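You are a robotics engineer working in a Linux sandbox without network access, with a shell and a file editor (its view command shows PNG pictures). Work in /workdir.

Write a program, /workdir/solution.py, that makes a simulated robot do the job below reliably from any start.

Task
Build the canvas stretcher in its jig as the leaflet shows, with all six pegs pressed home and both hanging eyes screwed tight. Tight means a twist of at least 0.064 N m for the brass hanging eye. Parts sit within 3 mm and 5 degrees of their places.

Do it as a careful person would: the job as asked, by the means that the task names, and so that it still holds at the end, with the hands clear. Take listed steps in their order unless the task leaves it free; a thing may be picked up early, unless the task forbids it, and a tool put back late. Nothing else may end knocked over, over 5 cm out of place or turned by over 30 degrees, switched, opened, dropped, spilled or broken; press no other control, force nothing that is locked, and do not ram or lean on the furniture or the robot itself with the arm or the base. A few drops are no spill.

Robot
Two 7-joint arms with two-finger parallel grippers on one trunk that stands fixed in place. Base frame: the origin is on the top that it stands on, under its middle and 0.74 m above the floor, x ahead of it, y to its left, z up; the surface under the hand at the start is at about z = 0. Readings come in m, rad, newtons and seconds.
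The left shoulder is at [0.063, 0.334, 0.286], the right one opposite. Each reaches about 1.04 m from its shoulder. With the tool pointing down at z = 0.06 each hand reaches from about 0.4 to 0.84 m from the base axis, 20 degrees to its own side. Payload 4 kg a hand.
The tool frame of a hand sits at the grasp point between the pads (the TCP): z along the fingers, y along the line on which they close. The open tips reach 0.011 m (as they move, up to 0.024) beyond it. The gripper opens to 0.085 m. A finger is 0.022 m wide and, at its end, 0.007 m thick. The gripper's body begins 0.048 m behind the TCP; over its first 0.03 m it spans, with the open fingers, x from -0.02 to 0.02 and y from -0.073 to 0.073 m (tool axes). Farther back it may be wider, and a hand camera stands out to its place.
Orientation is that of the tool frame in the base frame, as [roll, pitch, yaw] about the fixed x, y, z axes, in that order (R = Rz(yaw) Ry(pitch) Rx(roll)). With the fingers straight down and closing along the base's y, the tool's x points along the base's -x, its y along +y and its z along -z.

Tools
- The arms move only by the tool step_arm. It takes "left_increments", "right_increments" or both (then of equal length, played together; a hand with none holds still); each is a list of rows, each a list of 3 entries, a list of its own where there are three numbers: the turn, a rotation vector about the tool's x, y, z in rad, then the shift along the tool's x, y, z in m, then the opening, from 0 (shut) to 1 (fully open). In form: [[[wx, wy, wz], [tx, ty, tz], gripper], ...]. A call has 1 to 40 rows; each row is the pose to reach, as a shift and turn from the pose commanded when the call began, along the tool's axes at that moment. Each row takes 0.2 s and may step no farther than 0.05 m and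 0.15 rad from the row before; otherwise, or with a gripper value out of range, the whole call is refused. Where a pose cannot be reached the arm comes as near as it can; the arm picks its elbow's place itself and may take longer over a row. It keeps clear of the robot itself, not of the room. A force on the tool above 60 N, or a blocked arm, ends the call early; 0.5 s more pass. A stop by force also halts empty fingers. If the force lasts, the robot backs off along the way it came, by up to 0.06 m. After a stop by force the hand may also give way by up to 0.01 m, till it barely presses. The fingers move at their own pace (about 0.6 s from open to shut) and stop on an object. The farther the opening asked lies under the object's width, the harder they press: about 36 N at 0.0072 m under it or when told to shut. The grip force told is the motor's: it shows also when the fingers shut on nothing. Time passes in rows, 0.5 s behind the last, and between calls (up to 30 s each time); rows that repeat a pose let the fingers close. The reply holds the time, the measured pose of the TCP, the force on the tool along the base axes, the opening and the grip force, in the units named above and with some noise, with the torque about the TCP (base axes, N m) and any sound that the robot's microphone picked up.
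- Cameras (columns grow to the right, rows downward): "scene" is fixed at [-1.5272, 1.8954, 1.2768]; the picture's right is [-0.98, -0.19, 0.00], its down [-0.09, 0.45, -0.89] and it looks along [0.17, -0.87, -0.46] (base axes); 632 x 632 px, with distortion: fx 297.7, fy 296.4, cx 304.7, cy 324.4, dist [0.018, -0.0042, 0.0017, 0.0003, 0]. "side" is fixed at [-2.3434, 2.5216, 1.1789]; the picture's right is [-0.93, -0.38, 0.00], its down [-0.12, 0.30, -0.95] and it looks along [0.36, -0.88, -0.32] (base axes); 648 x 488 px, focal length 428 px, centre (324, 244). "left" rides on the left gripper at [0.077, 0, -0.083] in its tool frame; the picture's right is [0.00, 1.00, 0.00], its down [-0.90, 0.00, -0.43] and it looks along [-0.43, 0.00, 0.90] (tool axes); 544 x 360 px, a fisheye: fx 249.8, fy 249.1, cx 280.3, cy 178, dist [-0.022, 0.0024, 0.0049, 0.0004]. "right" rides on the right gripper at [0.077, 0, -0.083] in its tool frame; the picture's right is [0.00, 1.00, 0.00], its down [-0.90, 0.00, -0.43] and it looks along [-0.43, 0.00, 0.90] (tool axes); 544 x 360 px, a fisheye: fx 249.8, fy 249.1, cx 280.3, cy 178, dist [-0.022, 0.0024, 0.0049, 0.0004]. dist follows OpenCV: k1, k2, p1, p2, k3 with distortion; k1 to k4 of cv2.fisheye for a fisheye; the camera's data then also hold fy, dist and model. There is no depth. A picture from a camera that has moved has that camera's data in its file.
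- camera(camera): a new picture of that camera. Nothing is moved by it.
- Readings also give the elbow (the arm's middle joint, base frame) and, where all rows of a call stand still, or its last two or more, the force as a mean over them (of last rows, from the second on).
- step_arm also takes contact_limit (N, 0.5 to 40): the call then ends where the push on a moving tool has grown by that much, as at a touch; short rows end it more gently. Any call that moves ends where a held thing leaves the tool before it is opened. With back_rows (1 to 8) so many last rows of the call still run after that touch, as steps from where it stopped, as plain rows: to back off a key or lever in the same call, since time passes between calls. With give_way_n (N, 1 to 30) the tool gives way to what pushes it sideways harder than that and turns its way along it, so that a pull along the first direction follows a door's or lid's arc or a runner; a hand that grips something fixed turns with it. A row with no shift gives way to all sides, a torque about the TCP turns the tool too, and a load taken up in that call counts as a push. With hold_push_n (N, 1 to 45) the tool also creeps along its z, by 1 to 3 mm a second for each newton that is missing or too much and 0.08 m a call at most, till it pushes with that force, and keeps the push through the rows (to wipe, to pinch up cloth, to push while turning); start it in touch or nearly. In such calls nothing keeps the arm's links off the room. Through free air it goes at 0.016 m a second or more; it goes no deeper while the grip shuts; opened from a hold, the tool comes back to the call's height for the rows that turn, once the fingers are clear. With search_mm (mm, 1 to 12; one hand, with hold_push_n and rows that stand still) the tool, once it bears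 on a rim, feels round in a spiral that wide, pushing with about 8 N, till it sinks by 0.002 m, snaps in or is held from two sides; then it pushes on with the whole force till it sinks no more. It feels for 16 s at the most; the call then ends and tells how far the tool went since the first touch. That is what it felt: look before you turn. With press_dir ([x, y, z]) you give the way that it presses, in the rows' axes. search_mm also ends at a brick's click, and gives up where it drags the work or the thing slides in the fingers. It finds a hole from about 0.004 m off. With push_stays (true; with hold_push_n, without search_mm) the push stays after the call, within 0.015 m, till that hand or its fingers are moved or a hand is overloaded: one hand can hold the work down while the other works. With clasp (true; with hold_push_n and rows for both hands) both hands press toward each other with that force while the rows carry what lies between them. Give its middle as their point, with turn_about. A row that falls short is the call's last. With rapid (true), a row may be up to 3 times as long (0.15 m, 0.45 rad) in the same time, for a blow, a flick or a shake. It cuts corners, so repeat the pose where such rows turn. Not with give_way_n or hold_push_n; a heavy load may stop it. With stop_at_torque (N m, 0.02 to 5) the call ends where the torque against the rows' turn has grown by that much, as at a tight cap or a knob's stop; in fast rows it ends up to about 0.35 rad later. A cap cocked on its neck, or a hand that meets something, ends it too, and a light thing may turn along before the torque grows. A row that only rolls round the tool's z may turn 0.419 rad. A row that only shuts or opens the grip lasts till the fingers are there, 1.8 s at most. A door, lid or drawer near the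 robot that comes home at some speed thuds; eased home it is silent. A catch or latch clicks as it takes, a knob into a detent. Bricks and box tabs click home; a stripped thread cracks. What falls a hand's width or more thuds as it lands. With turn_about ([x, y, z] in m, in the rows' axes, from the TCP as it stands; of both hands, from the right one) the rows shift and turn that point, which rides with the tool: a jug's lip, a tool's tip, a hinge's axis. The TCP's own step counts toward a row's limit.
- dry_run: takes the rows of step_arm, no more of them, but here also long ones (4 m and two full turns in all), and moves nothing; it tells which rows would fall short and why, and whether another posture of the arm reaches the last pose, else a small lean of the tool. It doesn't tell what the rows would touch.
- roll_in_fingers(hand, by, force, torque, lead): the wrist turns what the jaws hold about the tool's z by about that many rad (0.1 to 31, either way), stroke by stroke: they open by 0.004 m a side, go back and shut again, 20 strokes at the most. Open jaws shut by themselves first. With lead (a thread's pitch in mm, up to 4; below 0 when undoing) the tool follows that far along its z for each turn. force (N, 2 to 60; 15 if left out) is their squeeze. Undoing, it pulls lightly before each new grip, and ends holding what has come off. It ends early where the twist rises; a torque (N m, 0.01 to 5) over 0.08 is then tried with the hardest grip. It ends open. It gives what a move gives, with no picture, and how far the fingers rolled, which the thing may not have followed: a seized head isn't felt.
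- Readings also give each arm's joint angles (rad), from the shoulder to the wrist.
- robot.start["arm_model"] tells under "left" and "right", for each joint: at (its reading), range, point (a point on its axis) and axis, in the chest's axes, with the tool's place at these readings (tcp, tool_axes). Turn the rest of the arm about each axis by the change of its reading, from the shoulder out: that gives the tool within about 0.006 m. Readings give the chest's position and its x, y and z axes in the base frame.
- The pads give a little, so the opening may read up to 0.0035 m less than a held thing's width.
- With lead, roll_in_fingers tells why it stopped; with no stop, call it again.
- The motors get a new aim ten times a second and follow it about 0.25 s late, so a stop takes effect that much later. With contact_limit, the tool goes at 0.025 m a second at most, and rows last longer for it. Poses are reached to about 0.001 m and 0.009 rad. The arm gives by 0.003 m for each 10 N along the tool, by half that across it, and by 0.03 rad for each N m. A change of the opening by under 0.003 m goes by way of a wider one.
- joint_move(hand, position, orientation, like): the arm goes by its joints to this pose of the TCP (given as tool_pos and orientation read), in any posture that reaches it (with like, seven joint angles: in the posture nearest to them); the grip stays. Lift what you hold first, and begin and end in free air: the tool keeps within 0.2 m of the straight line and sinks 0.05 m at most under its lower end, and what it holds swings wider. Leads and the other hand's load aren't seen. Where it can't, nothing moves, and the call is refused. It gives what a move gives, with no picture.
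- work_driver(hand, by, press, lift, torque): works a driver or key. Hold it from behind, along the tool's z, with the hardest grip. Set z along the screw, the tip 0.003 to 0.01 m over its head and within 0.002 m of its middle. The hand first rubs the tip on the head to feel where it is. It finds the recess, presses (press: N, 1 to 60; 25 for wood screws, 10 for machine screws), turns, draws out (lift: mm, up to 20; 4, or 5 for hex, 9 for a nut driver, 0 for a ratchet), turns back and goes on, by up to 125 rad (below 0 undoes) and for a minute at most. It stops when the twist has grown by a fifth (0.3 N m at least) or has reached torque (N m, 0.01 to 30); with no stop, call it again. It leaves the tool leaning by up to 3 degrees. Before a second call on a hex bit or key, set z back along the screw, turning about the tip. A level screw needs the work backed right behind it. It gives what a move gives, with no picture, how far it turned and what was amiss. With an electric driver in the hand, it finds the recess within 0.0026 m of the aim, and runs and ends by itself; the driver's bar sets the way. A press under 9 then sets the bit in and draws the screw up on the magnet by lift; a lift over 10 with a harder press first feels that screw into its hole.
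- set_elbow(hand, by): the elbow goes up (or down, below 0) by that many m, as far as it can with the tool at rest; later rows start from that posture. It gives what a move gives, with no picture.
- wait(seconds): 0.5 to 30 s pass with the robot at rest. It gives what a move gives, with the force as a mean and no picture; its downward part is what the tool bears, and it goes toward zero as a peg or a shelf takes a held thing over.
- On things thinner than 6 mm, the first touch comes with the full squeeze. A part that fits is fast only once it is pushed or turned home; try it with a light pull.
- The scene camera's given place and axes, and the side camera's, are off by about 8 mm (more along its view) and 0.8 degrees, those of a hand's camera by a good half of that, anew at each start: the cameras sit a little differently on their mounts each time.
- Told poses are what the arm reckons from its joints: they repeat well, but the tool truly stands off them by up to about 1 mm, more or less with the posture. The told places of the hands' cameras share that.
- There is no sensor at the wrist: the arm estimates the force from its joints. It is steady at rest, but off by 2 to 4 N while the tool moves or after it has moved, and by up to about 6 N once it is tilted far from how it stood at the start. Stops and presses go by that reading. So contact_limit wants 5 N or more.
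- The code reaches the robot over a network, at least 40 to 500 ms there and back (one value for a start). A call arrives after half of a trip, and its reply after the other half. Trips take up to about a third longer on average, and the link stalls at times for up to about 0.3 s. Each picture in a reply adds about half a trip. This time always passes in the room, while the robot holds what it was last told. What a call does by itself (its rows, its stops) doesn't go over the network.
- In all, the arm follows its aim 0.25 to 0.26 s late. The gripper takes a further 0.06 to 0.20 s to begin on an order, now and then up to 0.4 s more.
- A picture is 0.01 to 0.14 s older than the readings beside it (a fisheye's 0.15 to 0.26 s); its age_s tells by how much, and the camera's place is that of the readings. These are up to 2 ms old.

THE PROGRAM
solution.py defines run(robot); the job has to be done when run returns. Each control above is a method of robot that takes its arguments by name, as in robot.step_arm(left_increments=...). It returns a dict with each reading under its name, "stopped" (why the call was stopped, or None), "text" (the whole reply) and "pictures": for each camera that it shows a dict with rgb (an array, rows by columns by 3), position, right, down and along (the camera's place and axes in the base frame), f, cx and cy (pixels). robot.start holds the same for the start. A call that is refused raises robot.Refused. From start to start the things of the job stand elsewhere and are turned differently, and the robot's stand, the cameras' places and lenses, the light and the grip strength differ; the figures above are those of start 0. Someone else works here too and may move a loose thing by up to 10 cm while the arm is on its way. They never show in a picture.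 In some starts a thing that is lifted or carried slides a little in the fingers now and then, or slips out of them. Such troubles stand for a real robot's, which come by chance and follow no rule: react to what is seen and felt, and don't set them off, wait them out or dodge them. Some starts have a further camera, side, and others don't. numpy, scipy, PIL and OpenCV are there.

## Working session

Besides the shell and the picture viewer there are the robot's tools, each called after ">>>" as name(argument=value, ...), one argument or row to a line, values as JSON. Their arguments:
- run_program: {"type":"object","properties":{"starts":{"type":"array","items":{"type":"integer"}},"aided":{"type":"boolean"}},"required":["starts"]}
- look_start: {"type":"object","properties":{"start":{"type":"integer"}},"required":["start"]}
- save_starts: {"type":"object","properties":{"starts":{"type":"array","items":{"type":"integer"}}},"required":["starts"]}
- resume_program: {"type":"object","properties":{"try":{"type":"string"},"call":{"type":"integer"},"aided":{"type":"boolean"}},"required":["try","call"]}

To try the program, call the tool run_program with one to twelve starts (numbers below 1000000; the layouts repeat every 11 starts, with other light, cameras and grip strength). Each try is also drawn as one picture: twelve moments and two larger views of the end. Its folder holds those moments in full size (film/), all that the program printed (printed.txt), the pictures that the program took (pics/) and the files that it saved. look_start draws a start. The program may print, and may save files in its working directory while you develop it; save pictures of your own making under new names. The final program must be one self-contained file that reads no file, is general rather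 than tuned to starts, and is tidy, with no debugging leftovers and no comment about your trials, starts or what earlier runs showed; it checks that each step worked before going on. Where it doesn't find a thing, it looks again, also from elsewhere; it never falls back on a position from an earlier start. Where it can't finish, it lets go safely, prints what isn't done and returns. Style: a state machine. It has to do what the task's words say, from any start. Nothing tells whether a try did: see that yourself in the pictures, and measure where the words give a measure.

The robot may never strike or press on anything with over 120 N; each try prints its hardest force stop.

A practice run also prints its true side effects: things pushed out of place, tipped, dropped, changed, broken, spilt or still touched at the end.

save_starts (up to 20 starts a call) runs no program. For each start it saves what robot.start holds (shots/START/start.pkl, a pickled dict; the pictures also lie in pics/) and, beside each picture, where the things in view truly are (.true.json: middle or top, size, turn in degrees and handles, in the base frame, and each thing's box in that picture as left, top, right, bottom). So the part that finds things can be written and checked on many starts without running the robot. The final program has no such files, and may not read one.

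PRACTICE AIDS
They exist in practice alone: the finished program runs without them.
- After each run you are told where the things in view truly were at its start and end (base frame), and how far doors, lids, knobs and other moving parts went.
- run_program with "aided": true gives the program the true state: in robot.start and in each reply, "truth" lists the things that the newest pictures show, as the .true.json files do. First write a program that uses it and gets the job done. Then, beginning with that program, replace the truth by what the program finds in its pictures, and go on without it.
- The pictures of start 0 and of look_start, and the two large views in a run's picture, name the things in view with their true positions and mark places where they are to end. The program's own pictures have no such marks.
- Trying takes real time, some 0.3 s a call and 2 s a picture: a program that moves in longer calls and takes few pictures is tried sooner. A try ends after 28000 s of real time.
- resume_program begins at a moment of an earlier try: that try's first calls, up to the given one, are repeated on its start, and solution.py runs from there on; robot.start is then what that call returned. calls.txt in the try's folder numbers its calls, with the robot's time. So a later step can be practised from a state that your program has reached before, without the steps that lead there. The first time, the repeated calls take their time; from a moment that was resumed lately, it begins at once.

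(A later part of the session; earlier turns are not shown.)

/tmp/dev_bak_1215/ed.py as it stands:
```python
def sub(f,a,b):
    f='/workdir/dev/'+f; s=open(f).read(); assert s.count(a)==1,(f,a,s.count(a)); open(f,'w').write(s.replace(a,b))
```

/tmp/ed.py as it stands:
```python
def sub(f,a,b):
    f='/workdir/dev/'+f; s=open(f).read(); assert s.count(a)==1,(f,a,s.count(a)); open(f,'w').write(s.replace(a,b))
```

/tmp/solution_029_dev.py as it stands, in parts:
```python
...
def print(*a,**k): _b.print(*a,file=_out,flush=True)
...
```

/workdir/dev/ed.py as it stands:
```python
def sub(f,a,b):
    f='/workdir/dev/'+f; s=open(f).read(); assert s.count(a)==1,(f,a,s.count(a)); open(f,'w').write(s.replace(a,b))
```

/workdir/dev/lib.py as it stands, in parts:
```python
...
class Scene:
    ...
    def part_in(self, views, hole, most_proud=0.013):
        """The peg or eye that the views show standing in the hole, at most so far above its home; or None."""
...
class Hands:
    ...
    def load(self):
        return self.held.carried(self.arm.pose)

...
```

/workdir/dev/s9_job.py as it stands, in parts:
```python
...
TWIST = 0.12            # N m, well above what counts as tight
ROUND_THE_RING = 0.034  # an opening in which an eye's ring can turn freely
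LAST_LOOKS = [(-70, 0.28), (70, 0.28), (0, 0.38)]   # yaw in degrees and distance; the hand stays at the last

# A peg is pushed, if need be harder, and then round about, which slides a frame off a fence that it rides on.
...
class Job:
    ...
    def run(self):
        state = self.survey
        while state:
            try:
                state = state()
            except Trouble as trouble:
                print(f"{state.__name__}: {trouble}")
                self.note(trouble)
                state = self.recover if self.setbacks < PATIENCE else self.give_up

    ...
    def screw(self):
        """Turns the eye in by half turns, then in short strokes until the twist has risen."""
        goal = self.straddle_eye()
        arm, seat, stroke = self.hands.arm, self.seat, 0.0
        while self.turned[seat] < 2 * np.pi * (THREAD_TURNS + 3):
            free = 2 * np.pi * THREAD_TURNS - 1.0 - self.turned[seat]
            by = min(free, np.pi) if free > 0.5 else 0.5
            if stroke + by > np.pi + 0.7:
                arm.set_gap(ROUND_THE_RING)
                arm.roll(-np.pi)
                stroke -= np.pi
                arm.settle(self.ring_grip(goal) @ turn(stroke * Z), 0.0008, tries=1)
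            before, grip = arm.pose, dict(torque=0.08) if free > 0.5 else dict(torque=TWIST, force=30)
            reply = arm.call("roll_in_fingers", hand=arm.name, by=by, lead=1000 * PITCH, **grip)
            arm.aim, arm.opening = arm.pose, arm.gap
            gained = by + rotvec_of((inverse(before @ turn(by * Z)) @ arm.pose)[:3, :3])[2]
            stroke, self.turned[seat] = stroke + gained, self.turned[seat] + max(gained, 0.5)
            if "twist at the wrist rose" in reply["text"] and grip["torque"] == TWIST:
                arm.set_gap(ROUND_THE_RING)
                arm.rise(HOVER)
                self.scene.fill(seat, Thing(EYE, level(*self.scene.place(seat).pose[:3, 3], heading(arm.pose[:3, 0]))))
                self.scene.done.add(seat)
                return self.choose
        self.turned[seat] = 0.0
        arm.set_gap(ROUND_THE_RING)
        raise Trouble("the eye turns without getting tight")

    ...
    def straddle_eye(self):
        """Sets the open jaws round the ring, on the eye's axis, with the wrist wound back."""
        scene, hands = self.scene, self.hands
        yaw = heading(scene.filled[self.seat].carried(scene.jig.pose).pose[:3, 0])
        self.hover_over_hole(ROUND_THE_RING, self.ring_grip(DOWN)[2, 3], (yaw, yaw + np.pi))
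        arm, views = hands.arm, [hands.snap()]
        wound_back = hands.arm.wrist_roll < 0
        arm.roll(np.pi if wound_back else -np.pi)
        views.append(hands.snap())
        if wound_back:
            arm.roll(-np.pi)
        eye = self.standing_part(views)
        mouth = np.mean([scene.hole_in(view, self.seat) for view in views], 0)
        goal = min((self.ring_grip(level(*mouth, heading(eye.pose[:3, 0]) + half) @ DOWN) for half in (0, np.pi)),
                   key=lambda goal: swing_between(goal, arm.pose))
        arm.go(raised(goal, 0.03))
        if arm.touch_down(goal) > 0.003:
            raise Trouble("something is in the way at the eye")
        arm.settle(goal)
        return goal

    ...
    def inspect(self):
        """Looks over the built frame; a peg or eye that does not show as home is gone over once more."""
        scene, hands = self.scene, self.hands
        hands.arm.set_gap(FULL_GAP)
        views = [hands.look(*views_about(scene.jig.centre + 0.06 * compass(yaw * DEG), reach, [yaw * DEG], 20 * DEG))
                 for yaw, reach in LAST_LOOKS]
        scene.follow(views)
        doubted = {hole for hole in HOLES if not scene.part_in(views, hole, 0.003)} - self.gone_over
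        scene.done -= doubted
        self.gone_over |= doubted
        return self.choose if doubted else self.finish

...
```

```bash
cd /workdir && cat > /tmp/q3.py <<'E'
import pickle, numpy as np, sys, glob
def tail(t): 
    return ' | '.join(l for l in t.split('\n') if not l.startswith(('left_','right_','time_s','chest')))
for run in sys.argv[1:]:
  print(run)
  L=pickle.load(open('/workdir/runs/%s/log.pkl'%run,'rb'))
  for i,(name,args,rep) in enumerate(L):
    if name=='roll_in_fingers':
        h=args['hand']; j=i-1
        while h+'_joint angles' not in L[j][2]: j-=1
        p=L[j][2]
        print(i,h,round(float(args['by']),2),'dt %.0f'%(rep['time_s']-p['time_s']),np.round(p[h+'_joint angles'],2),'>',np.round(rep[h+'_joint angles'],2)[4:],'yaw',p[h+'_orientation'][2],rep[h+'_orientation'][2],'gap',rep[h+'_finger_gap'], tail(rep['text'])[:70])
E
dev/py /tmp/q3.py 026_start56 029_start76 029_start83
```

```text
026_start56
573 right 3.14 dt 10 [ 0.51  0.87 -0.75  1.61  0.7   0.95  1.9 ] > [-0.03  0.79 -0.65] yaw -2.878 0.265 gap 0.0128 fingers rolled: 3.142 | strokes: 2
578 right 3.14 dt 10 [ 0.5   0.89 -0.79  1.6   0.73  0.98  1.88] > [-0.02  0.79 -0.65] yaw -2.871 0.271 gap 0.0128 fingers rolled: 3.142 | strokes: 2
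582 right 3.14 dt 10 [ 0.49  0.89 -0.79  1.61  0.74  0.97  1.87] > [-0.02  0.79 -0.67] yaw -2.875 0.265 gap 0.0128 fingers rolled: 3.142 | strokes: 2
586 right 3.14 dt 10 [ 0.49  0.89 -0.8   1.61  0.74  0.96  1.87] > [-0.01  0.79 -0.67] yaw -2.871 0.265 gap 0.0128 fingers rolled: 3.142 | strokes: 2
590 right 3.14 dt 10 [ 0.49  0.89 -0.8   1.61  0.75  0.96  1.86] > [-0.01  0.77 -0.67] yaw -2.875 0.263 gap 0.0128 fingers rolled: 3.142 | strokes: 2
594 right 2.13 dt 8 [ 0.49  0.9  -0.8   1.6   0.75  0.98  1.86] > [0.25 0.81 0.11] yaw -2.885 1.267 gap 0.0128 fingers rolled: 2.129 | strokes: 2
595 right 0.5 dt 6 [ 0.79  0.75 -0.26  1.62  0.25  0.81  0.11] > [ 0.12  0.79 -0.28] yaw 1.267 0.772 gap 0.0128 fingers rolled: 0.506 | strokes: 1
596 right 0.5 dt 13 [ 0.87  0.74 -0.13  1.63  0.12  0.79 -0.28] > [-0.    0.79 -0.66] yaw 0.772 0.286 gap 0.0128 fingers rolled: 0.192 | strokes: 2 | stopped: the twist at the wrist r
647 left 3.14 dt 10 [ 1.05  0.91 -0.02  1.2   0.02  1.03 -0.44] > [0.69 1.16 2.28] yaw -0.631 2.517 gap 0.0128 fingers rolled: 3.142 | strokes: 2
651 left 3.14 dt 10 [ 1.05  0.92 -0.02  1.19  0.02  1.03 -0.45] > [0.7  1.16 2.28] yaw -0.623 2.515 gap 0.0128 fingers rolled: 3.142 | strokes: 2
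655 left 3.14 dt 10 [ 1.05  0.92 -0.02  1.2   0.03  1.03 -0.45] > [0.69 1.17 2.29] yaw -0.626 2.519 gap 0.0128 fingers rolled: 3.142 | strokes: 2
660 left 3.14 dt 9 [ 1.05  0.92 -0.02  1.21  0.03  1.02 -0.45] > [0.7  1.16 2.27] yaw -0.623 2.522 gap 0.0128 fingers rolled: 3.142 | strokes: 2
664 left 3.14 dt 9 [ 1.04  0.92 -0.03  1.2   0.02  1.03 -0.45] > [0.7  1.16 2.27] yaw -0.621 2.522 gap 0.0128 fingers rolled: 3.142 | strokes: 2
668 left 2.15 dt 8 [ 1.04  0.92 -0.03  1.2   0.02  1.03 -0.46] > [0.5  1.1  1.39] yaw -0.616 -2.768 gap 0.0128 fingers rolled: 2.147 | strokes: 2
669 left 0.5 dt 6 [ 0.81  0.99 -0.54  1.18  0.5   1.1   1.39] > [0.61 1.13 1.83] yaw -2.768 3.011 gap 0.0128 fingers rolled: 0.506 | strokes: 1
670 left 0.5 dt 12 [ 0.77  1.02 -0.65  1.18  0.61  1.13  1.83] > [0.71 1.17 2.35] yaw 3.011 2.441 gap 0.0128 fingers rolled: 0.192 | strokes: 2 | stopped: the twist at the wrist r
029_start76
669 right 3.14 dt 16 [ 0.75  0.74 -0.44  1.71  0.42  0.8   0.8 ] > [-0.33  0.78 -1.69] yaw 2.192 -0.953 gap 0.0127 fingers rolled: 3.142 | strokes: 3
673 right 3.14 dt 10 [ 0.72  0.74 -0.5   1.72  0.47  0.81  0.75] > [-0.32  0.76 -1.7 ] yaw 2.187 -0.956 gap 0.0127 fingers rolled: 3.142 | strokes: 2
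677 right 3.14 dt 10 [ 0.71  0.74 -0.5   1.72  0.48  0.8   0.74] > [-0.32  0.76 -1.7 ] yaw 2.185 -0.951 gap 0.0127 fingers rolled: 3.142 | strokes: 2
682 right 3.14 dt 10 [ 0.7   0.75 -0.52  1.71  0.48  0.81  0.75] > [-0.32  0.76 -1.7 ] yaw 2.193 -0.949 gap 0.0127 fingers rolled: 3.142 | strokes: 2
687 right 3.14 dt 9 [ 0.7   0.75 -0.52  1.72  0.49  0.8   0.74] > [-0.31  0.75 -1.7 ] yaw 2.192 -0.951 gap 0.0127 fingers rolled: 3.142 | strokes: 2
691 right 2.14 dt 8 [ 0.7   0.75 -0.52  1.73  0.5   0.79  0.73] > [-0.06  0.73 -0.93] yaw 2.19 0.051 gap 0.0127 fingers rolled: 2.147 | strokes: 2
692 right 0.5 dt 5 [ 1.07  0.68  0.06  1.74 -0.06  0.73 -0.93] > [-0.19  0.74 -1.31] yaw 0.051 -0.451 gap 0.0127 fingers rolled: 0.506 | strokes: 1
693 right 0.5 dt 19 [ 1.16  0.69  0.2   1.74 -0.19  0.74 -1.31] > [-0.19  0.74 -1.32] yaw -0.451 -0.454 gap 0.0127 fingers rolled: 0.506 | strokes: 1
694 right 0.5 dt 18 [ 1.16  0.69  0.2   1.74 -0.19  0.74 -1.32] > [-0.19  0.73 -1.31] yaw -0.454 -0.454 gap 0.0127 fingers rolled: 0.489 | strokes: 1
695 right 0.5 dt 6 [ 1.15  0.68  0.19  1.74 -0.19  0.73 -1.31] > [-0.32  0.74 -1.7 ] yaw -0.454 -0.951 gap 0.0127 fingers rolled: 0.506 | strokes: 1
696 right 0.5 dt 11 [ 1.24  0.7   0.33  1.75 -0.32  0.74 -1.7 ] > [-0.34  0.75 -1.78] yaw -0.951 -1.054 gap 0.0127 fingers rolled: 0.035 | strokes: 2 | stopped: the twist at the wrist r
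745 right 3.14 dt 10 [ 0.14  0.44 -0.45  2.36  0.47  0.42  1.79] > [-0.27  0.39 -0.57] yaw 2.78 -0.367 gap 0.0127 fingers rolled: 3.142 | strokes: 2
749 right 3.14 dt 10 [ 0.02  0.49 -0.63  2.35  0.66  0.47  1.58] > [-0.19  0.37 -0.66] yaw 2.775 -0.366 gap 0.0127 fingers rolled: 3.142 | strokes: 2
753 right 3.14 dt 10 [-0.04  0.52 -0.71  2.35  0.73  0.5   1.51] > [-0.18  0.37 -0.68] yaw 2.772 -0.368 gap 0.0127 fingers rolled: 3.142 | strokes: 2
757 right 3.14 dt 10 [-0.05  0.52 -0.72  2.35  0.74  0.51  1.5 ] > [-0.17  0.38 -0.69] yaw 2.77 -0.374 gap 0.0127 fingers rolled: 3.142 | strokes: 2
761 right 3.14 dt 10 [-0.04  0.52 -0.72  2.36  0.76  0.5   1.48] > [-0.17  0.36 -0.69] yaw 2.777 -0.367 gap 0.0127 fingers rolled: 3.142 | strokes: 2
765 right 2.13 dt 8 [-0.04  0.52 -0.72  2.36  0.78  0.49  1.46] > [ 0.16  0.36 -0.03] yaw 2.775 0.637 gap 0.0127 fingers rolled: 2.129 | strokes: 2
766 right 0.5 dt 6 [ 0.39  0.42 -0.13  2.37  0.16  0.36 -0.03] > [-0.    0.35 -0.36] yaw 0.637 0.138 gap 0.0127 fingers rolled: 0.506 | strokes: 1
767 right 0.5 dt 13 [ 0.5   0.41  0.    2.37 -0.    0.35 -0.36] > [-0.17  0.36 -0.69] yaw 0.138 -0.373 gap 0.0127 fingers rolled: 0.192 | strokes: 2 | stopped: the twist at the wrist r
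029_start83
476 right 3.14 dt 10 [ 0.94  0.72 -0.01  1.63  0.01  0.79 -0.34] > [-0.67  0.94 -2.91] yaw 0.614 -2.525 gap 0.0129 fingers rolled: 3.142 | strokes: 2
480 right 3.14 dt 10 [ 0.9   0.73 -0.08  1.62  0.08  0.8  -0.39] > [-0.65  0.93 -2.94] yaw 0.614 -2.529 gap 0.0129 fingers rolled: 3.142 | strokes: 2
485 right 3.14 dt 10 [ 0.88  0.73 -0.11  1.62  0.1   0.79 -0.42] > [-0.65  0.93 -2.93] yaw 0.614 -2.524 gap 0.0129 fingers rolled: 3.142 | strokes: 2
489 right 3.14 dt 9 [ 0.87  0.73 -0.11  1.63  0.1   0.78 -0.42] > [-0.65  0.92 -2.93] yaw 0.612 -2.529 gap 0.0129 fingers rolled: 3.142 | strokes: 2
493 right 3.14 dt 9 [ 0.87  0.73 -0.12  1.63  0.1   0.78 -0.41] > [-0.65  0.92 -2.92] yaw 0.621 -2.522 gap 0.0129 fingers rolled: 3.142 | strokes: 2
497 right 2.15 dt 8 [ 0.87  0.74 -0.12  1.63  0.1   0.78 -0.41] > [-0.43  0.84 -2.12] yaw 0.618 -1.529 gap 0.0129 fingers rolled: 2.147 | strokes: 2
498 right 0.5 dt 6 [ 1.24  0.76  0.47  1.65 -0.43  0.84 -2.12] > [-0.54  0.88 -2.52] yaw -1.529 -2.024 gap 0.0129 fingers rolled: 0.506 | strokes: 1
499 right 0.5 dt 13 [ 1.31  0.79  0.6   1.65 -0.54  0.88 -2.52] > [-0.62  0.92 -2.86] yaw -2.024 -2.43 gap 0.0129 fingers rolled: 0.192 | strokes: 2 | stopped: the twist at the wrist r
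551 right 3.14 dt 10 [-0.05  0.55 -0.64  2.22  0.63  0.55  2.01] > [-0.13  0.45 -0.35] yaw 3.077 -0.066 gap 0.0129 fingers rolled: 3.142 | strokes: 2
555 right 3.14 dt 10 [-0.12  0.59 -0.75  2.22  0.75  0.6   1.88] > [-0.05  0.44 -0.44] yaw 3.077 -0.066 gap 0.0129 fingers rolled: 3.142 | strokes: 2
559 right 3.14 dt 10 [-0.17  0.62 -0.82  2.21  0.79  0.64  1.84] > [-0.06  0.46 -0.43] yaw 3.073 -0.07 gap 0.0129 fingers rolled: 3.142 | strokes: 2
563 right 3.14 dt 10 [-0.16  0.62 -0.81  2.22  0.81  0.62  1.82] > [-0.05  0.43 -0.44] yaw 3.072 -0.065 gap 0.0129 fingers rolled: 3.142 | strokes: 2
568 right 3.14 dt 10 [-0.17  0.63 -0.82  2.21  0.82  0.64  1.82] > [-0.04  0.44 -0.45] yaw 3.075 -0.067 gap 0.0129 fingers rolled: 3.142 | strokes: 2
573 right 2.14 dt 9 [-0.18  0.64 -0.83  2.21  0.82  0.64  1.83] > [0.25 0.45 0.26] yaw 3.084 0.936 gap 0.0129 fingers rolled: 2.147 | strokes: 2
574 right 0.5 dt 6 [ 0.23  0.49 -0.25  2.23  0.25  0.45  0.26] > [ 0.11  0.44 -0.09] yaw 0.936 0.44 gap 0.0129 fingers rolled: 0.506 | strokes: 1
575 right 0.5 dt 13 [ 0.34  0.47 -0.1   2.24  0.11  0.44 -0.09] > [-0.03  0.43 -0.4 ] yaw 0.44 -0.011 gap 0.0129 fingers rolled: 0.192 | strokes: 2 | stopped: the twist at the wrist r
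```

```bash
cd /workdir && dev/py - <<'E'
from ed import sub
sub('s9_job.py', '''ROUND_THE_RING = 0.034  # an opening in which an eye's ring can turn freely
''', '''ROUND_THE_RING = 0.034  # an opening in which an eye's ring can turn freely
WRIST_END = 2.0         # rad; a wrist that has rolled farther is wound back before the next stroke
''')
sub('s9_job.py', "if stroke + by > np.pi + 0.7:", "if stroke + by > np.pi + 0.7 or arm.wrist_roll > WRIST_END:")
sub('s9_job.py', "scene.part_in(views, hole, 0.003)", "scene.part_in(views, hole, 0.004)")
sub('s9_job.py', "            except Trouble as trouble:\n", "            except (Trouble, ValueError) as trouble:    # the latter from a fit with nothing to go on\n")
sub('s9_job.py', "wound_back = hands.arm.wrist_roll < 0", "wound_back = arm.wrist_roll < 0")
E
cat dev/s1_geometry.py dev/s3_camera.py
```

```text
"""Builds the canvas stretcher in its jig: long bars, short bars, brace, six pegs, two hanging eyes.

The job is a state machine (class Job, at the end). It rests on three layers: a model of the arms
that plans clear paths, hand cameras that calibrate themselves, and finders that fit the shapes of
the parts to the pictures. Lengths are in metres, angles in radians, poses are 4 x 4 matrices.
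"""
import contextlib
import itertools
from dataclasses import dataclass, field

import cv2
import numpy as np
from scipy.ndimage import gaussian_filter1d, maximum_filter
from scipy.optimize import least_squares
from scipy.spatial.transform import Rotation

# ------------------------------------------------------------------------------------- geometry

X, Y, Z = np.eye(3)
DEG = np.pi / 180


def unit(v):
    v = np.asarray(v, float)
    return v / (np.linalg.norm(v, axis=-1, keepdims=True) + 1e-12)


def frame(origin=(0, 0, 0), axes=np.eye(3)):
    pose = np.eye(4)
    pose[:3, :3], pose[:3, 3] = axes, origin
    return pose


def turn(rotvec):
    return frame(axes=Rotation.from_rotvec(rotvec).as_matrix())


def level(x, y, z, yaw=0.0):
    return frame((x, y, z)) @ turn(yaw * Z)


def along(origin, z_axis, y_hint):
    """The frame at origin with this z axis, and its y axis as near to the hint as it can be."""
    z = unit(z_axis)
    x = unit(np.cross(y_hint, z))
    return frame(origin, np.array([x, np.cross(z, x), z]).T)


def inverse(pose):
    return frame(-pose[:3, :3].T @ pose[:3, 3], pose[:3, :3].T)


def apply(pose, points):
    return np.asarray(points, float) @ pose[:3, :3].T + pose[:3, 3]


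def moved(pose, offset):
    """The pose shifted along the base axes."""
    return frame(offset) @ pose


def raised(poses, height):
    return moved(poses, height * Z)


def rotvec_of(axes):
    return Rotation.from_matrix(axes).as_rotvec()


def between(a, b, t):
    """The pose at the share t of the straight way from a to b."""
    step = inverse(a) @ b
    return a @ frame(t * step[:3, 3]) @ turn(t * rotvec_of(step[:3, :3]))


def distance(a, b):
    return float(np.linalg.norm(a[:3, 3] - b[:3, 3]))


def swing_between(a, b):
    return float(np.linalg.norm(rotvec_of(a[:3, :3].T @ b[:3, :3])))


def angle(u, v):
    return float(np.arccos(np.clip(unit(u) @ unit(v), -1, 1)))


def heading(direction):
    return float(np.arctan2(direction[1], direction[0]))


def compass(yaw):
    return np.array([np.cos(yaw), np.sin(yaw), 0.0])


def grid(*values):
    return np.array(list(itertools.product(*values)), float)


@dataclass(eq=False)
class Box:
    pose: np.ndarray
    half: tuple

    def distance(self, points):
        """Signed distance of the points from the box."""
        out = np.abs((points - self.pose[:3, 3]) @ self.pose[:3, :3]) - self.half
        return np.linalg.norm(np.maximum(out, 0), axis=-1) + np.minimum(out.max(-1), 0)

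    def hides(self, eye, points, margin=-0.001):
        """Which of the sight lines from the eye to the points pass through the box, grown by the margin."""
        start, half = (eye - self.pose[:3, 3]) @ self.pose[:3, :3], np.array(self.half) + margin
        way = (points - eye) @ self.pose[:3, :3] + 1e-12
        low, high = (-half - start) / way, (half - start) / way
        enter, leave = np.minimum(low, high).max(-1), np.maximum(low, high).min(-1)
        return (enter < leave) & (enter < 1) & (leave > 0)

    def corners(self):
        return apply(self.pose, grid(*[(-h, h) for h in self.half]))

    @property
    def top(self):
        return self.pose[2, 3] + np.abs(self.pose[2, :3]) @ self.half


def slab(pose, xs, ys, zs):
    """The box that spans these ranges in the axes of the pose."""
    spans = np.array([xs, ys, zs], float)
    return Box(pose @ frame(spans.mean(1)), np.abs(spans[:, 1] - spans[:, 0]) / 2)


class Trouble(Exception):
    """A step did not work; the state machine gets the hand clear and decides what comes next."""


class NoWay(Trouble):
    """The working arm has no posture or no path for a move."""


class Surprise(Trouble):
    """The bench is not as it was known, so it has to be surveyed again."""



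# ------------------------------------------------------------------------------------- pictures

MOUNT = along((0.077, 0, -0.083), (-0.43, 0, 0.903), Y) @ turn(np.pi / 2 * Z)
LENS_FIELD = 59 * DEG
BENCH_TINT = (-0.06, 0.13)


def ramp(values, low, high):
    return np.clip((values - low) / (high - low), 0, 1)


def viewpoint(target, reach, yaw, slant):
    """The tool pose whose camera looks at the target from this far, slanted from straight down."""
    attitude = turn(yaw * Z) @ turn((25.5 * DEG - slant) * Y) @ turn(np.pi * Y)
    camera = attitude @ MOUNT
    return moved(attitude, target - reach * camera[:3, 2] - camera[:3, 3])


def colour_cast(tints):
    """The tint that grey has in a camera's pictures, told by the green bench top."""
    green = tints[:, 1] - 3 * tints[:, 0]
    bench = np.median(tints[green > np.percentile(green, 85)], 0)
    for _ in range(5):
        bench = np.median(tints[np.linalg.norm(tints - bench, axis=1) < 0.05], 0)
    return bench - np.float32(BENCH_TINT)


def disc(width):
    return cv2.getStructuringElement(cv2.MORPH_ELLIPSE, (width, width))


def matte(rgb, rough):
    """A rough mask made true to the picture: a pixel on its rim is a mix of the colours on both sides."""
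    core = cv2.morphologyEx(np.float32(rough > 0.5), cv2.MORPH_OPEN, disc(3))
    near = cv2.dilate(core, disc(7))
    inner, outer = (cv2.GaussianBlur(rgb * weights[..., None], (13, 13), 1.3)
                    / (cv2.GaussianBlur(weights, (13, 13), 1.3)[..., None] + 1e-12)
                    for weights in (cv2.GaussianBlur(core, (7, 7), 1.3) ** 6, 1 - near))
    share = ((rgb - outer) * (inner - outer)).sum(-1) / (((inner - outer) ** 2).sum(-1) + 1)
    redder = np.log((rgb[..., 0] + 8) / (rgb[..., 1] + 8) * (outer[..., 1] + 8) / (outer[..., 0] + 8))
    return np.maximum(near * np.clip(share, 0, ramp(redder, 0.02, 0.15)), cv2.erode(core, disc(5)))


def material_maps(rgb, light, tints):
    """How much each pixel looks like each material. Tints are log(red / green), log(green / blue)."""
    red, yellow = tints[..., 0], tints[..., 1]
    peg = ramp(np.minimum(red - 0.6 * yellow - 0.11, red - 0.2), -0.04, 0.04)
    glare = ramp(light, 5.45, 5.53)
    grey = ramp(np.hypot(red, yellow - 0.02), 0.11, 0.06)
    gold = cv2.GaussianBlur(yellow + 0.3 * red, (0, 0), 0.6)
    thin_gold = cv2.morphologyEx(gold, cv2.MORPH_TOPHAT, disc(13))
    return {"wood": np.maximum(ramp(np.minimum(red + 0.02, yellow - 0.16), -0.02, 0.03) * (1 - peg), glare),
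            "plate": grey * (1 - glare), "paper": ramp(red - yellow, -0.13, -0.07) * ramp(light, 4.3, 4.7),
            "bright": np.exp(light - 5), "warm": 0.5 * (red + yellow) + 0.4 * light, "green": -5 * red,
            "peg": matte(np.float32(rgb), peg),
            "brass": ramp(thin_gold, 0.04, 0.24) * (1 - cv2.dilate(peg, np.ones((3, 3))))}


class View:
    """One picture of a hand's fisheye camera, with the place that it was taken from."""

    def __init__(self, picture, arm, blockers):
        """blockers: balls (x, y, z, radius in the base frame) that stand for the robot's body."""
        self.rgb, self.arm, self.tool, self.gap = picture["rgb"], arm, arm.pose, arm.gap
        self.focal, self.middle = np.array([picture["f"], picture["fy"]]), np.array([picture["cx"], picture["cy"]])
        self.lens = np.r_[picture["dist"][::-1], 1]
        self.correct(arm.camera_fix)
        self.free = self.free_pixels(blockers)
        logs = np.log(cv2.GaussianBlur(self.rgb.astype(np.float32), (0, 0), 0.6) + 8)
        self.light = logs[..., :2].mean(2)
        if arm.cast is None:
            arm.cast = colour_cast(-np.diff(logs)[self.free > 0])
        self.maps = material_maps(self.rgb, self.light, -np.diff(logs) - arm.cast)

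    def correct(self, fix):
        self.pose = self.tool @ MOUNT @ frame(fix[:3]) @ turn(fix[3:])
        self.eye = self.pose[:3, 3]

    def project(self, points):
        local = (points - self.eye) @ self.pose[:3, :3]
        aside = np.hypot(local[..., 0], local[..., 1]) + 1e-12
        off_axis = np.minimum(np.arctan2(aside, local[..., 2]), 1.5)
        spread = off_axis * np.polyval(self.lens, off_axis ** 2) / aside
        return local[..., :2] * spread[..., None] * self.focal + self.middle

    def rays(self, pixels):
        flat = (pixels - self.middle) / self.focal
        spread = off_axis = np.linalg.norm(flat, axis=-1, keepdims=True) + 1e-12
        for _ in range(6):
            off_axis = spread / np.polyval(self.lens, np.minimum(off_axis, 1.5) ** 2)
        return np.concatenate([flat * np.sin(off_axis) / spread, np.cos(off_axis)], -1) @ self.pose[:3, :3].T

    def sample(self, image, points):
        """The image's values at these points, which come as an array of rows by columns by 3."""
        pixels = self.project(points).astype(np.float32)
        return cv2.remap(image, pixels[..., 0], pixels[..., 1], cv2.INTER_LINEAR)

    def slopes(self, pose, points):
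        """Pixels of points that are given in the pose's axes, and how a small shift and turn of the pose moves them."""
        swings = np.cross(np.eye(3), points[:, None])
        nudges = np.concatenate([np.broadcast_to(np.eye(3), swings.shape), swings], 1)
        pixels = self.project(apply(pose, points))
        return pixels, (self.project(apply(pose, points[:, None] + 1e-5 * nudges)) - pixels[:, None]) / 1e-5

    def shows(self, points, boxes=()):
        """Which of the points are in the picture, with neither the robot nor a box in front of them."""
        return (self.sample(self.free, points[None])[0] > 0.99) & ~self.hidden(points, boxes)

    def hidden(self, points, boxes):
        return np.any([np.zeros(points.shape[:-1], bool)] + [box.hides(self.eye, points) for box in boxes], 0)

    def in_front_of(self, point, reach, boxes):
        """Those of the boxes that may hide something within reach of the point."""
        return [box for box in boxes if box.hides(self.eye, point, reach)]

    def free_pixels(self, blockers):
        """1 where the picture shows the room, 0 where it shows the robot or the lens's rim."""
        free = np.zeros(self.rgb.shape[:2], np.uint8)
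        cv2.circle(free, np.int32(self.middle), int(LENS_FIELD * self.focal[0]), 1, -1)
        tip, pad = tip_reach(self.gap), self.gap / 2
        finger = [((-0.0115, 0.0115), (pad, pad + 0.009), (tip - 0.04, tip)),
                  ((-0.014, 0.014), (pad + 0.004, pad + 0.015), (tip - 0.05, tip - 0.012)),
                  ((-0.02, 0.02), (pad - 0.002, 0.07), (tip - 0.075, tip - 0.04)),
                  ((-0.03, 0.03), (0, 0.07), (-0.08, -0.06))]
        for side, (xs, ys, zs) in itertools.product((-1, 1), finger):
            link = slab(self.tool, xs, side * np.array(ys), zs)
            cv2.fillConvexPoly(free, cv2.convexHull(np.int32(self.project(link.corners()))), 0)
        rim = np.array([compass(yaw) for yaw in np.arange(0, 360, 30) * DEG])
        for *centre, radius in blockers:
            away = centre - self.eye
            if angle(away, self.pose[:3, 2]) < LENS_FIELD + np.arcsin(min(1, radius / np.linalg.norm(away))):
                outline = apply(along(centre, away, self.pose[:3, 0] + 1e-3), radius * rim)
                cv2.fillConvexPoly(free, cv2.convexHull(np.int32(self.project(outline))), 0)
        return cv2.erode(free, np.ones((5, 5)), borderValue=0).astype(np.float32)


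def floor_points(low, high, height, cell):
    """A level grid of points; its rows run along x, its columns along y."""
    xs, ys = np.meshgrid(np.arange(low[0], high[0], cell), np.arange(low[1], high[1], cell), indexing="ij")
    return np.dstack([xs, ys, np.full_like(xs, height)])


def track_texture(views):
    """Spots on the bench that three or more of the views show: their pixels in each view, or NaN."""
    spots = np.array([view.eye - view.pose[:3, 2] * view.eye[2] / view.pose[2, 2] for view in views])
    points = floor_points(spots.min(0) - 0.12, spots.max(0) + 0.12, 0.006, 0.001)
    maps, masks = [], []
    for view in views:
        light = view.sample(view.light, points)
        detail = cv2.GaussianBlur(light, (0, 0), 0.8) - cv2.GaussianBlur(light, (0, 0), 8)
        maps.append(np.uint8(np.clip(128 + 300 * detail, 0, 255)))
        usable = (view.sample(view.free, points) > 0.99) & (unit(view.eye - points)[..., 2] > 0.6)
        masks.append(cv2.erode(np.uint8(usable), np.ones((19, 19)), borderValue=0))
    tracks, flow = [], dict(winSize=(15, 15), maxLevel=2)
    for first, mask in zip(maps, masks):
        corners = cv2.goodFeaturesToTrack(first, 200, 0.01, 12, mask=mask, blockSize=7)
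        if corners is None:
            continue
        pixels = []
        for view, other, usable in zip(views, maps, masks):
            there = cv2.calcOpticalFlowPyrLK(first, other, corners, None, **flow)[0]
            back = cv2.calcOpticalFlowPyrLK(other, first, there, None, **flow)[0]
            cells = there[:, 0, ::-1]
            good = usable[tuple(np.clip(np.int32(cells), 0, np.array(usable.shape) - 1).T)] > 0
            good &= np.linalg.norm(back - corners, axis=2)[:, 0] < 0.5
            found = view.project(points[0, 0] + 0.001 * cells @ np.eye(3)[:2])
            pixels.append(np.where(good[:, None], found, np.nan))
        tracks.append(pixels)
    tracks = np.concatenate(tracks, 1) if tracks else np.zeros((len(views), 0, 2))
    return tracks[:, np.isfinite(tracks[..., 0]).sum(0) >= 3]


def meeting_points(eyes, rays, weights):
    """For each column of rays (views by points by 3), the point that is nearest to them all."""
    across = (np.eye(3) - rays[..., None] * rays[..., None, :]) * weights[..., None, None]
    pull = np.einsum("vnij,vj->ni", across, eyes)
    return np.linalg.solve(across.sum(0) + 1e-9 * np.eye(3), pull[..., None])[..., 0]


def calibrate(views, fix):
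    """How the camera truly sits on its mount: the shift and turn that make the views agree with
    each other and with the bench top at z = 0. None if they show too little to tell."""
    for first_scale in (3, 1):
        tracks = track_texture(views)
        weights = seen = np.isfinite(tracks[..., 0]) * 1.0
        if len(seen[0]) < 60:
            return None
        local = [view.rays(np.nan_to_num(pixels)) @ view.pose[:3, :3] for view, pixels in zip(views, tracks)]

        def misses(fix):
            for view in views:
                view.correct(fix)
            eyes = np.array([view.eye for view in views])
            rays = np.array([ray @ view.pose[:3, :3].T for view, ray in zip(views, local)])
            points = meeting_points(eyes, rays, weights)
            return (unit(points - eyes[:, None]) - rays) * views[0].focal[0], points[:, 2]

        def residuals(fix):
            errors, heights = misses(fix)
            return np.r_[(errors * np.sqrt(weights)[..., None]).ravel(), 150 * heights * on_bench, fix * 100]

        on_bench = 0
        for scale in (first_scale, 1, 0.7, 0.5, 0.5):
            fix = least_squares(residuals, fix, x_scale=0.001, max_nfev=4).x
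            errors, heights = misses(fix)
            weights = seen / (1 + (errors ** 2).sum(-1) / scale ** 2) ** 2
            agreed = weights.sum(0) > 1.8
            if agreed.sum() < 40:
                return None
            lowest = heights[agreed & (heights < np.percentile(heights[agreed], 20) + 0.003)]
            on_bench = agreed & (np.abs(heights - np.median(lowest)) < 0.002) & (first_scale == 1)
    return fix
```

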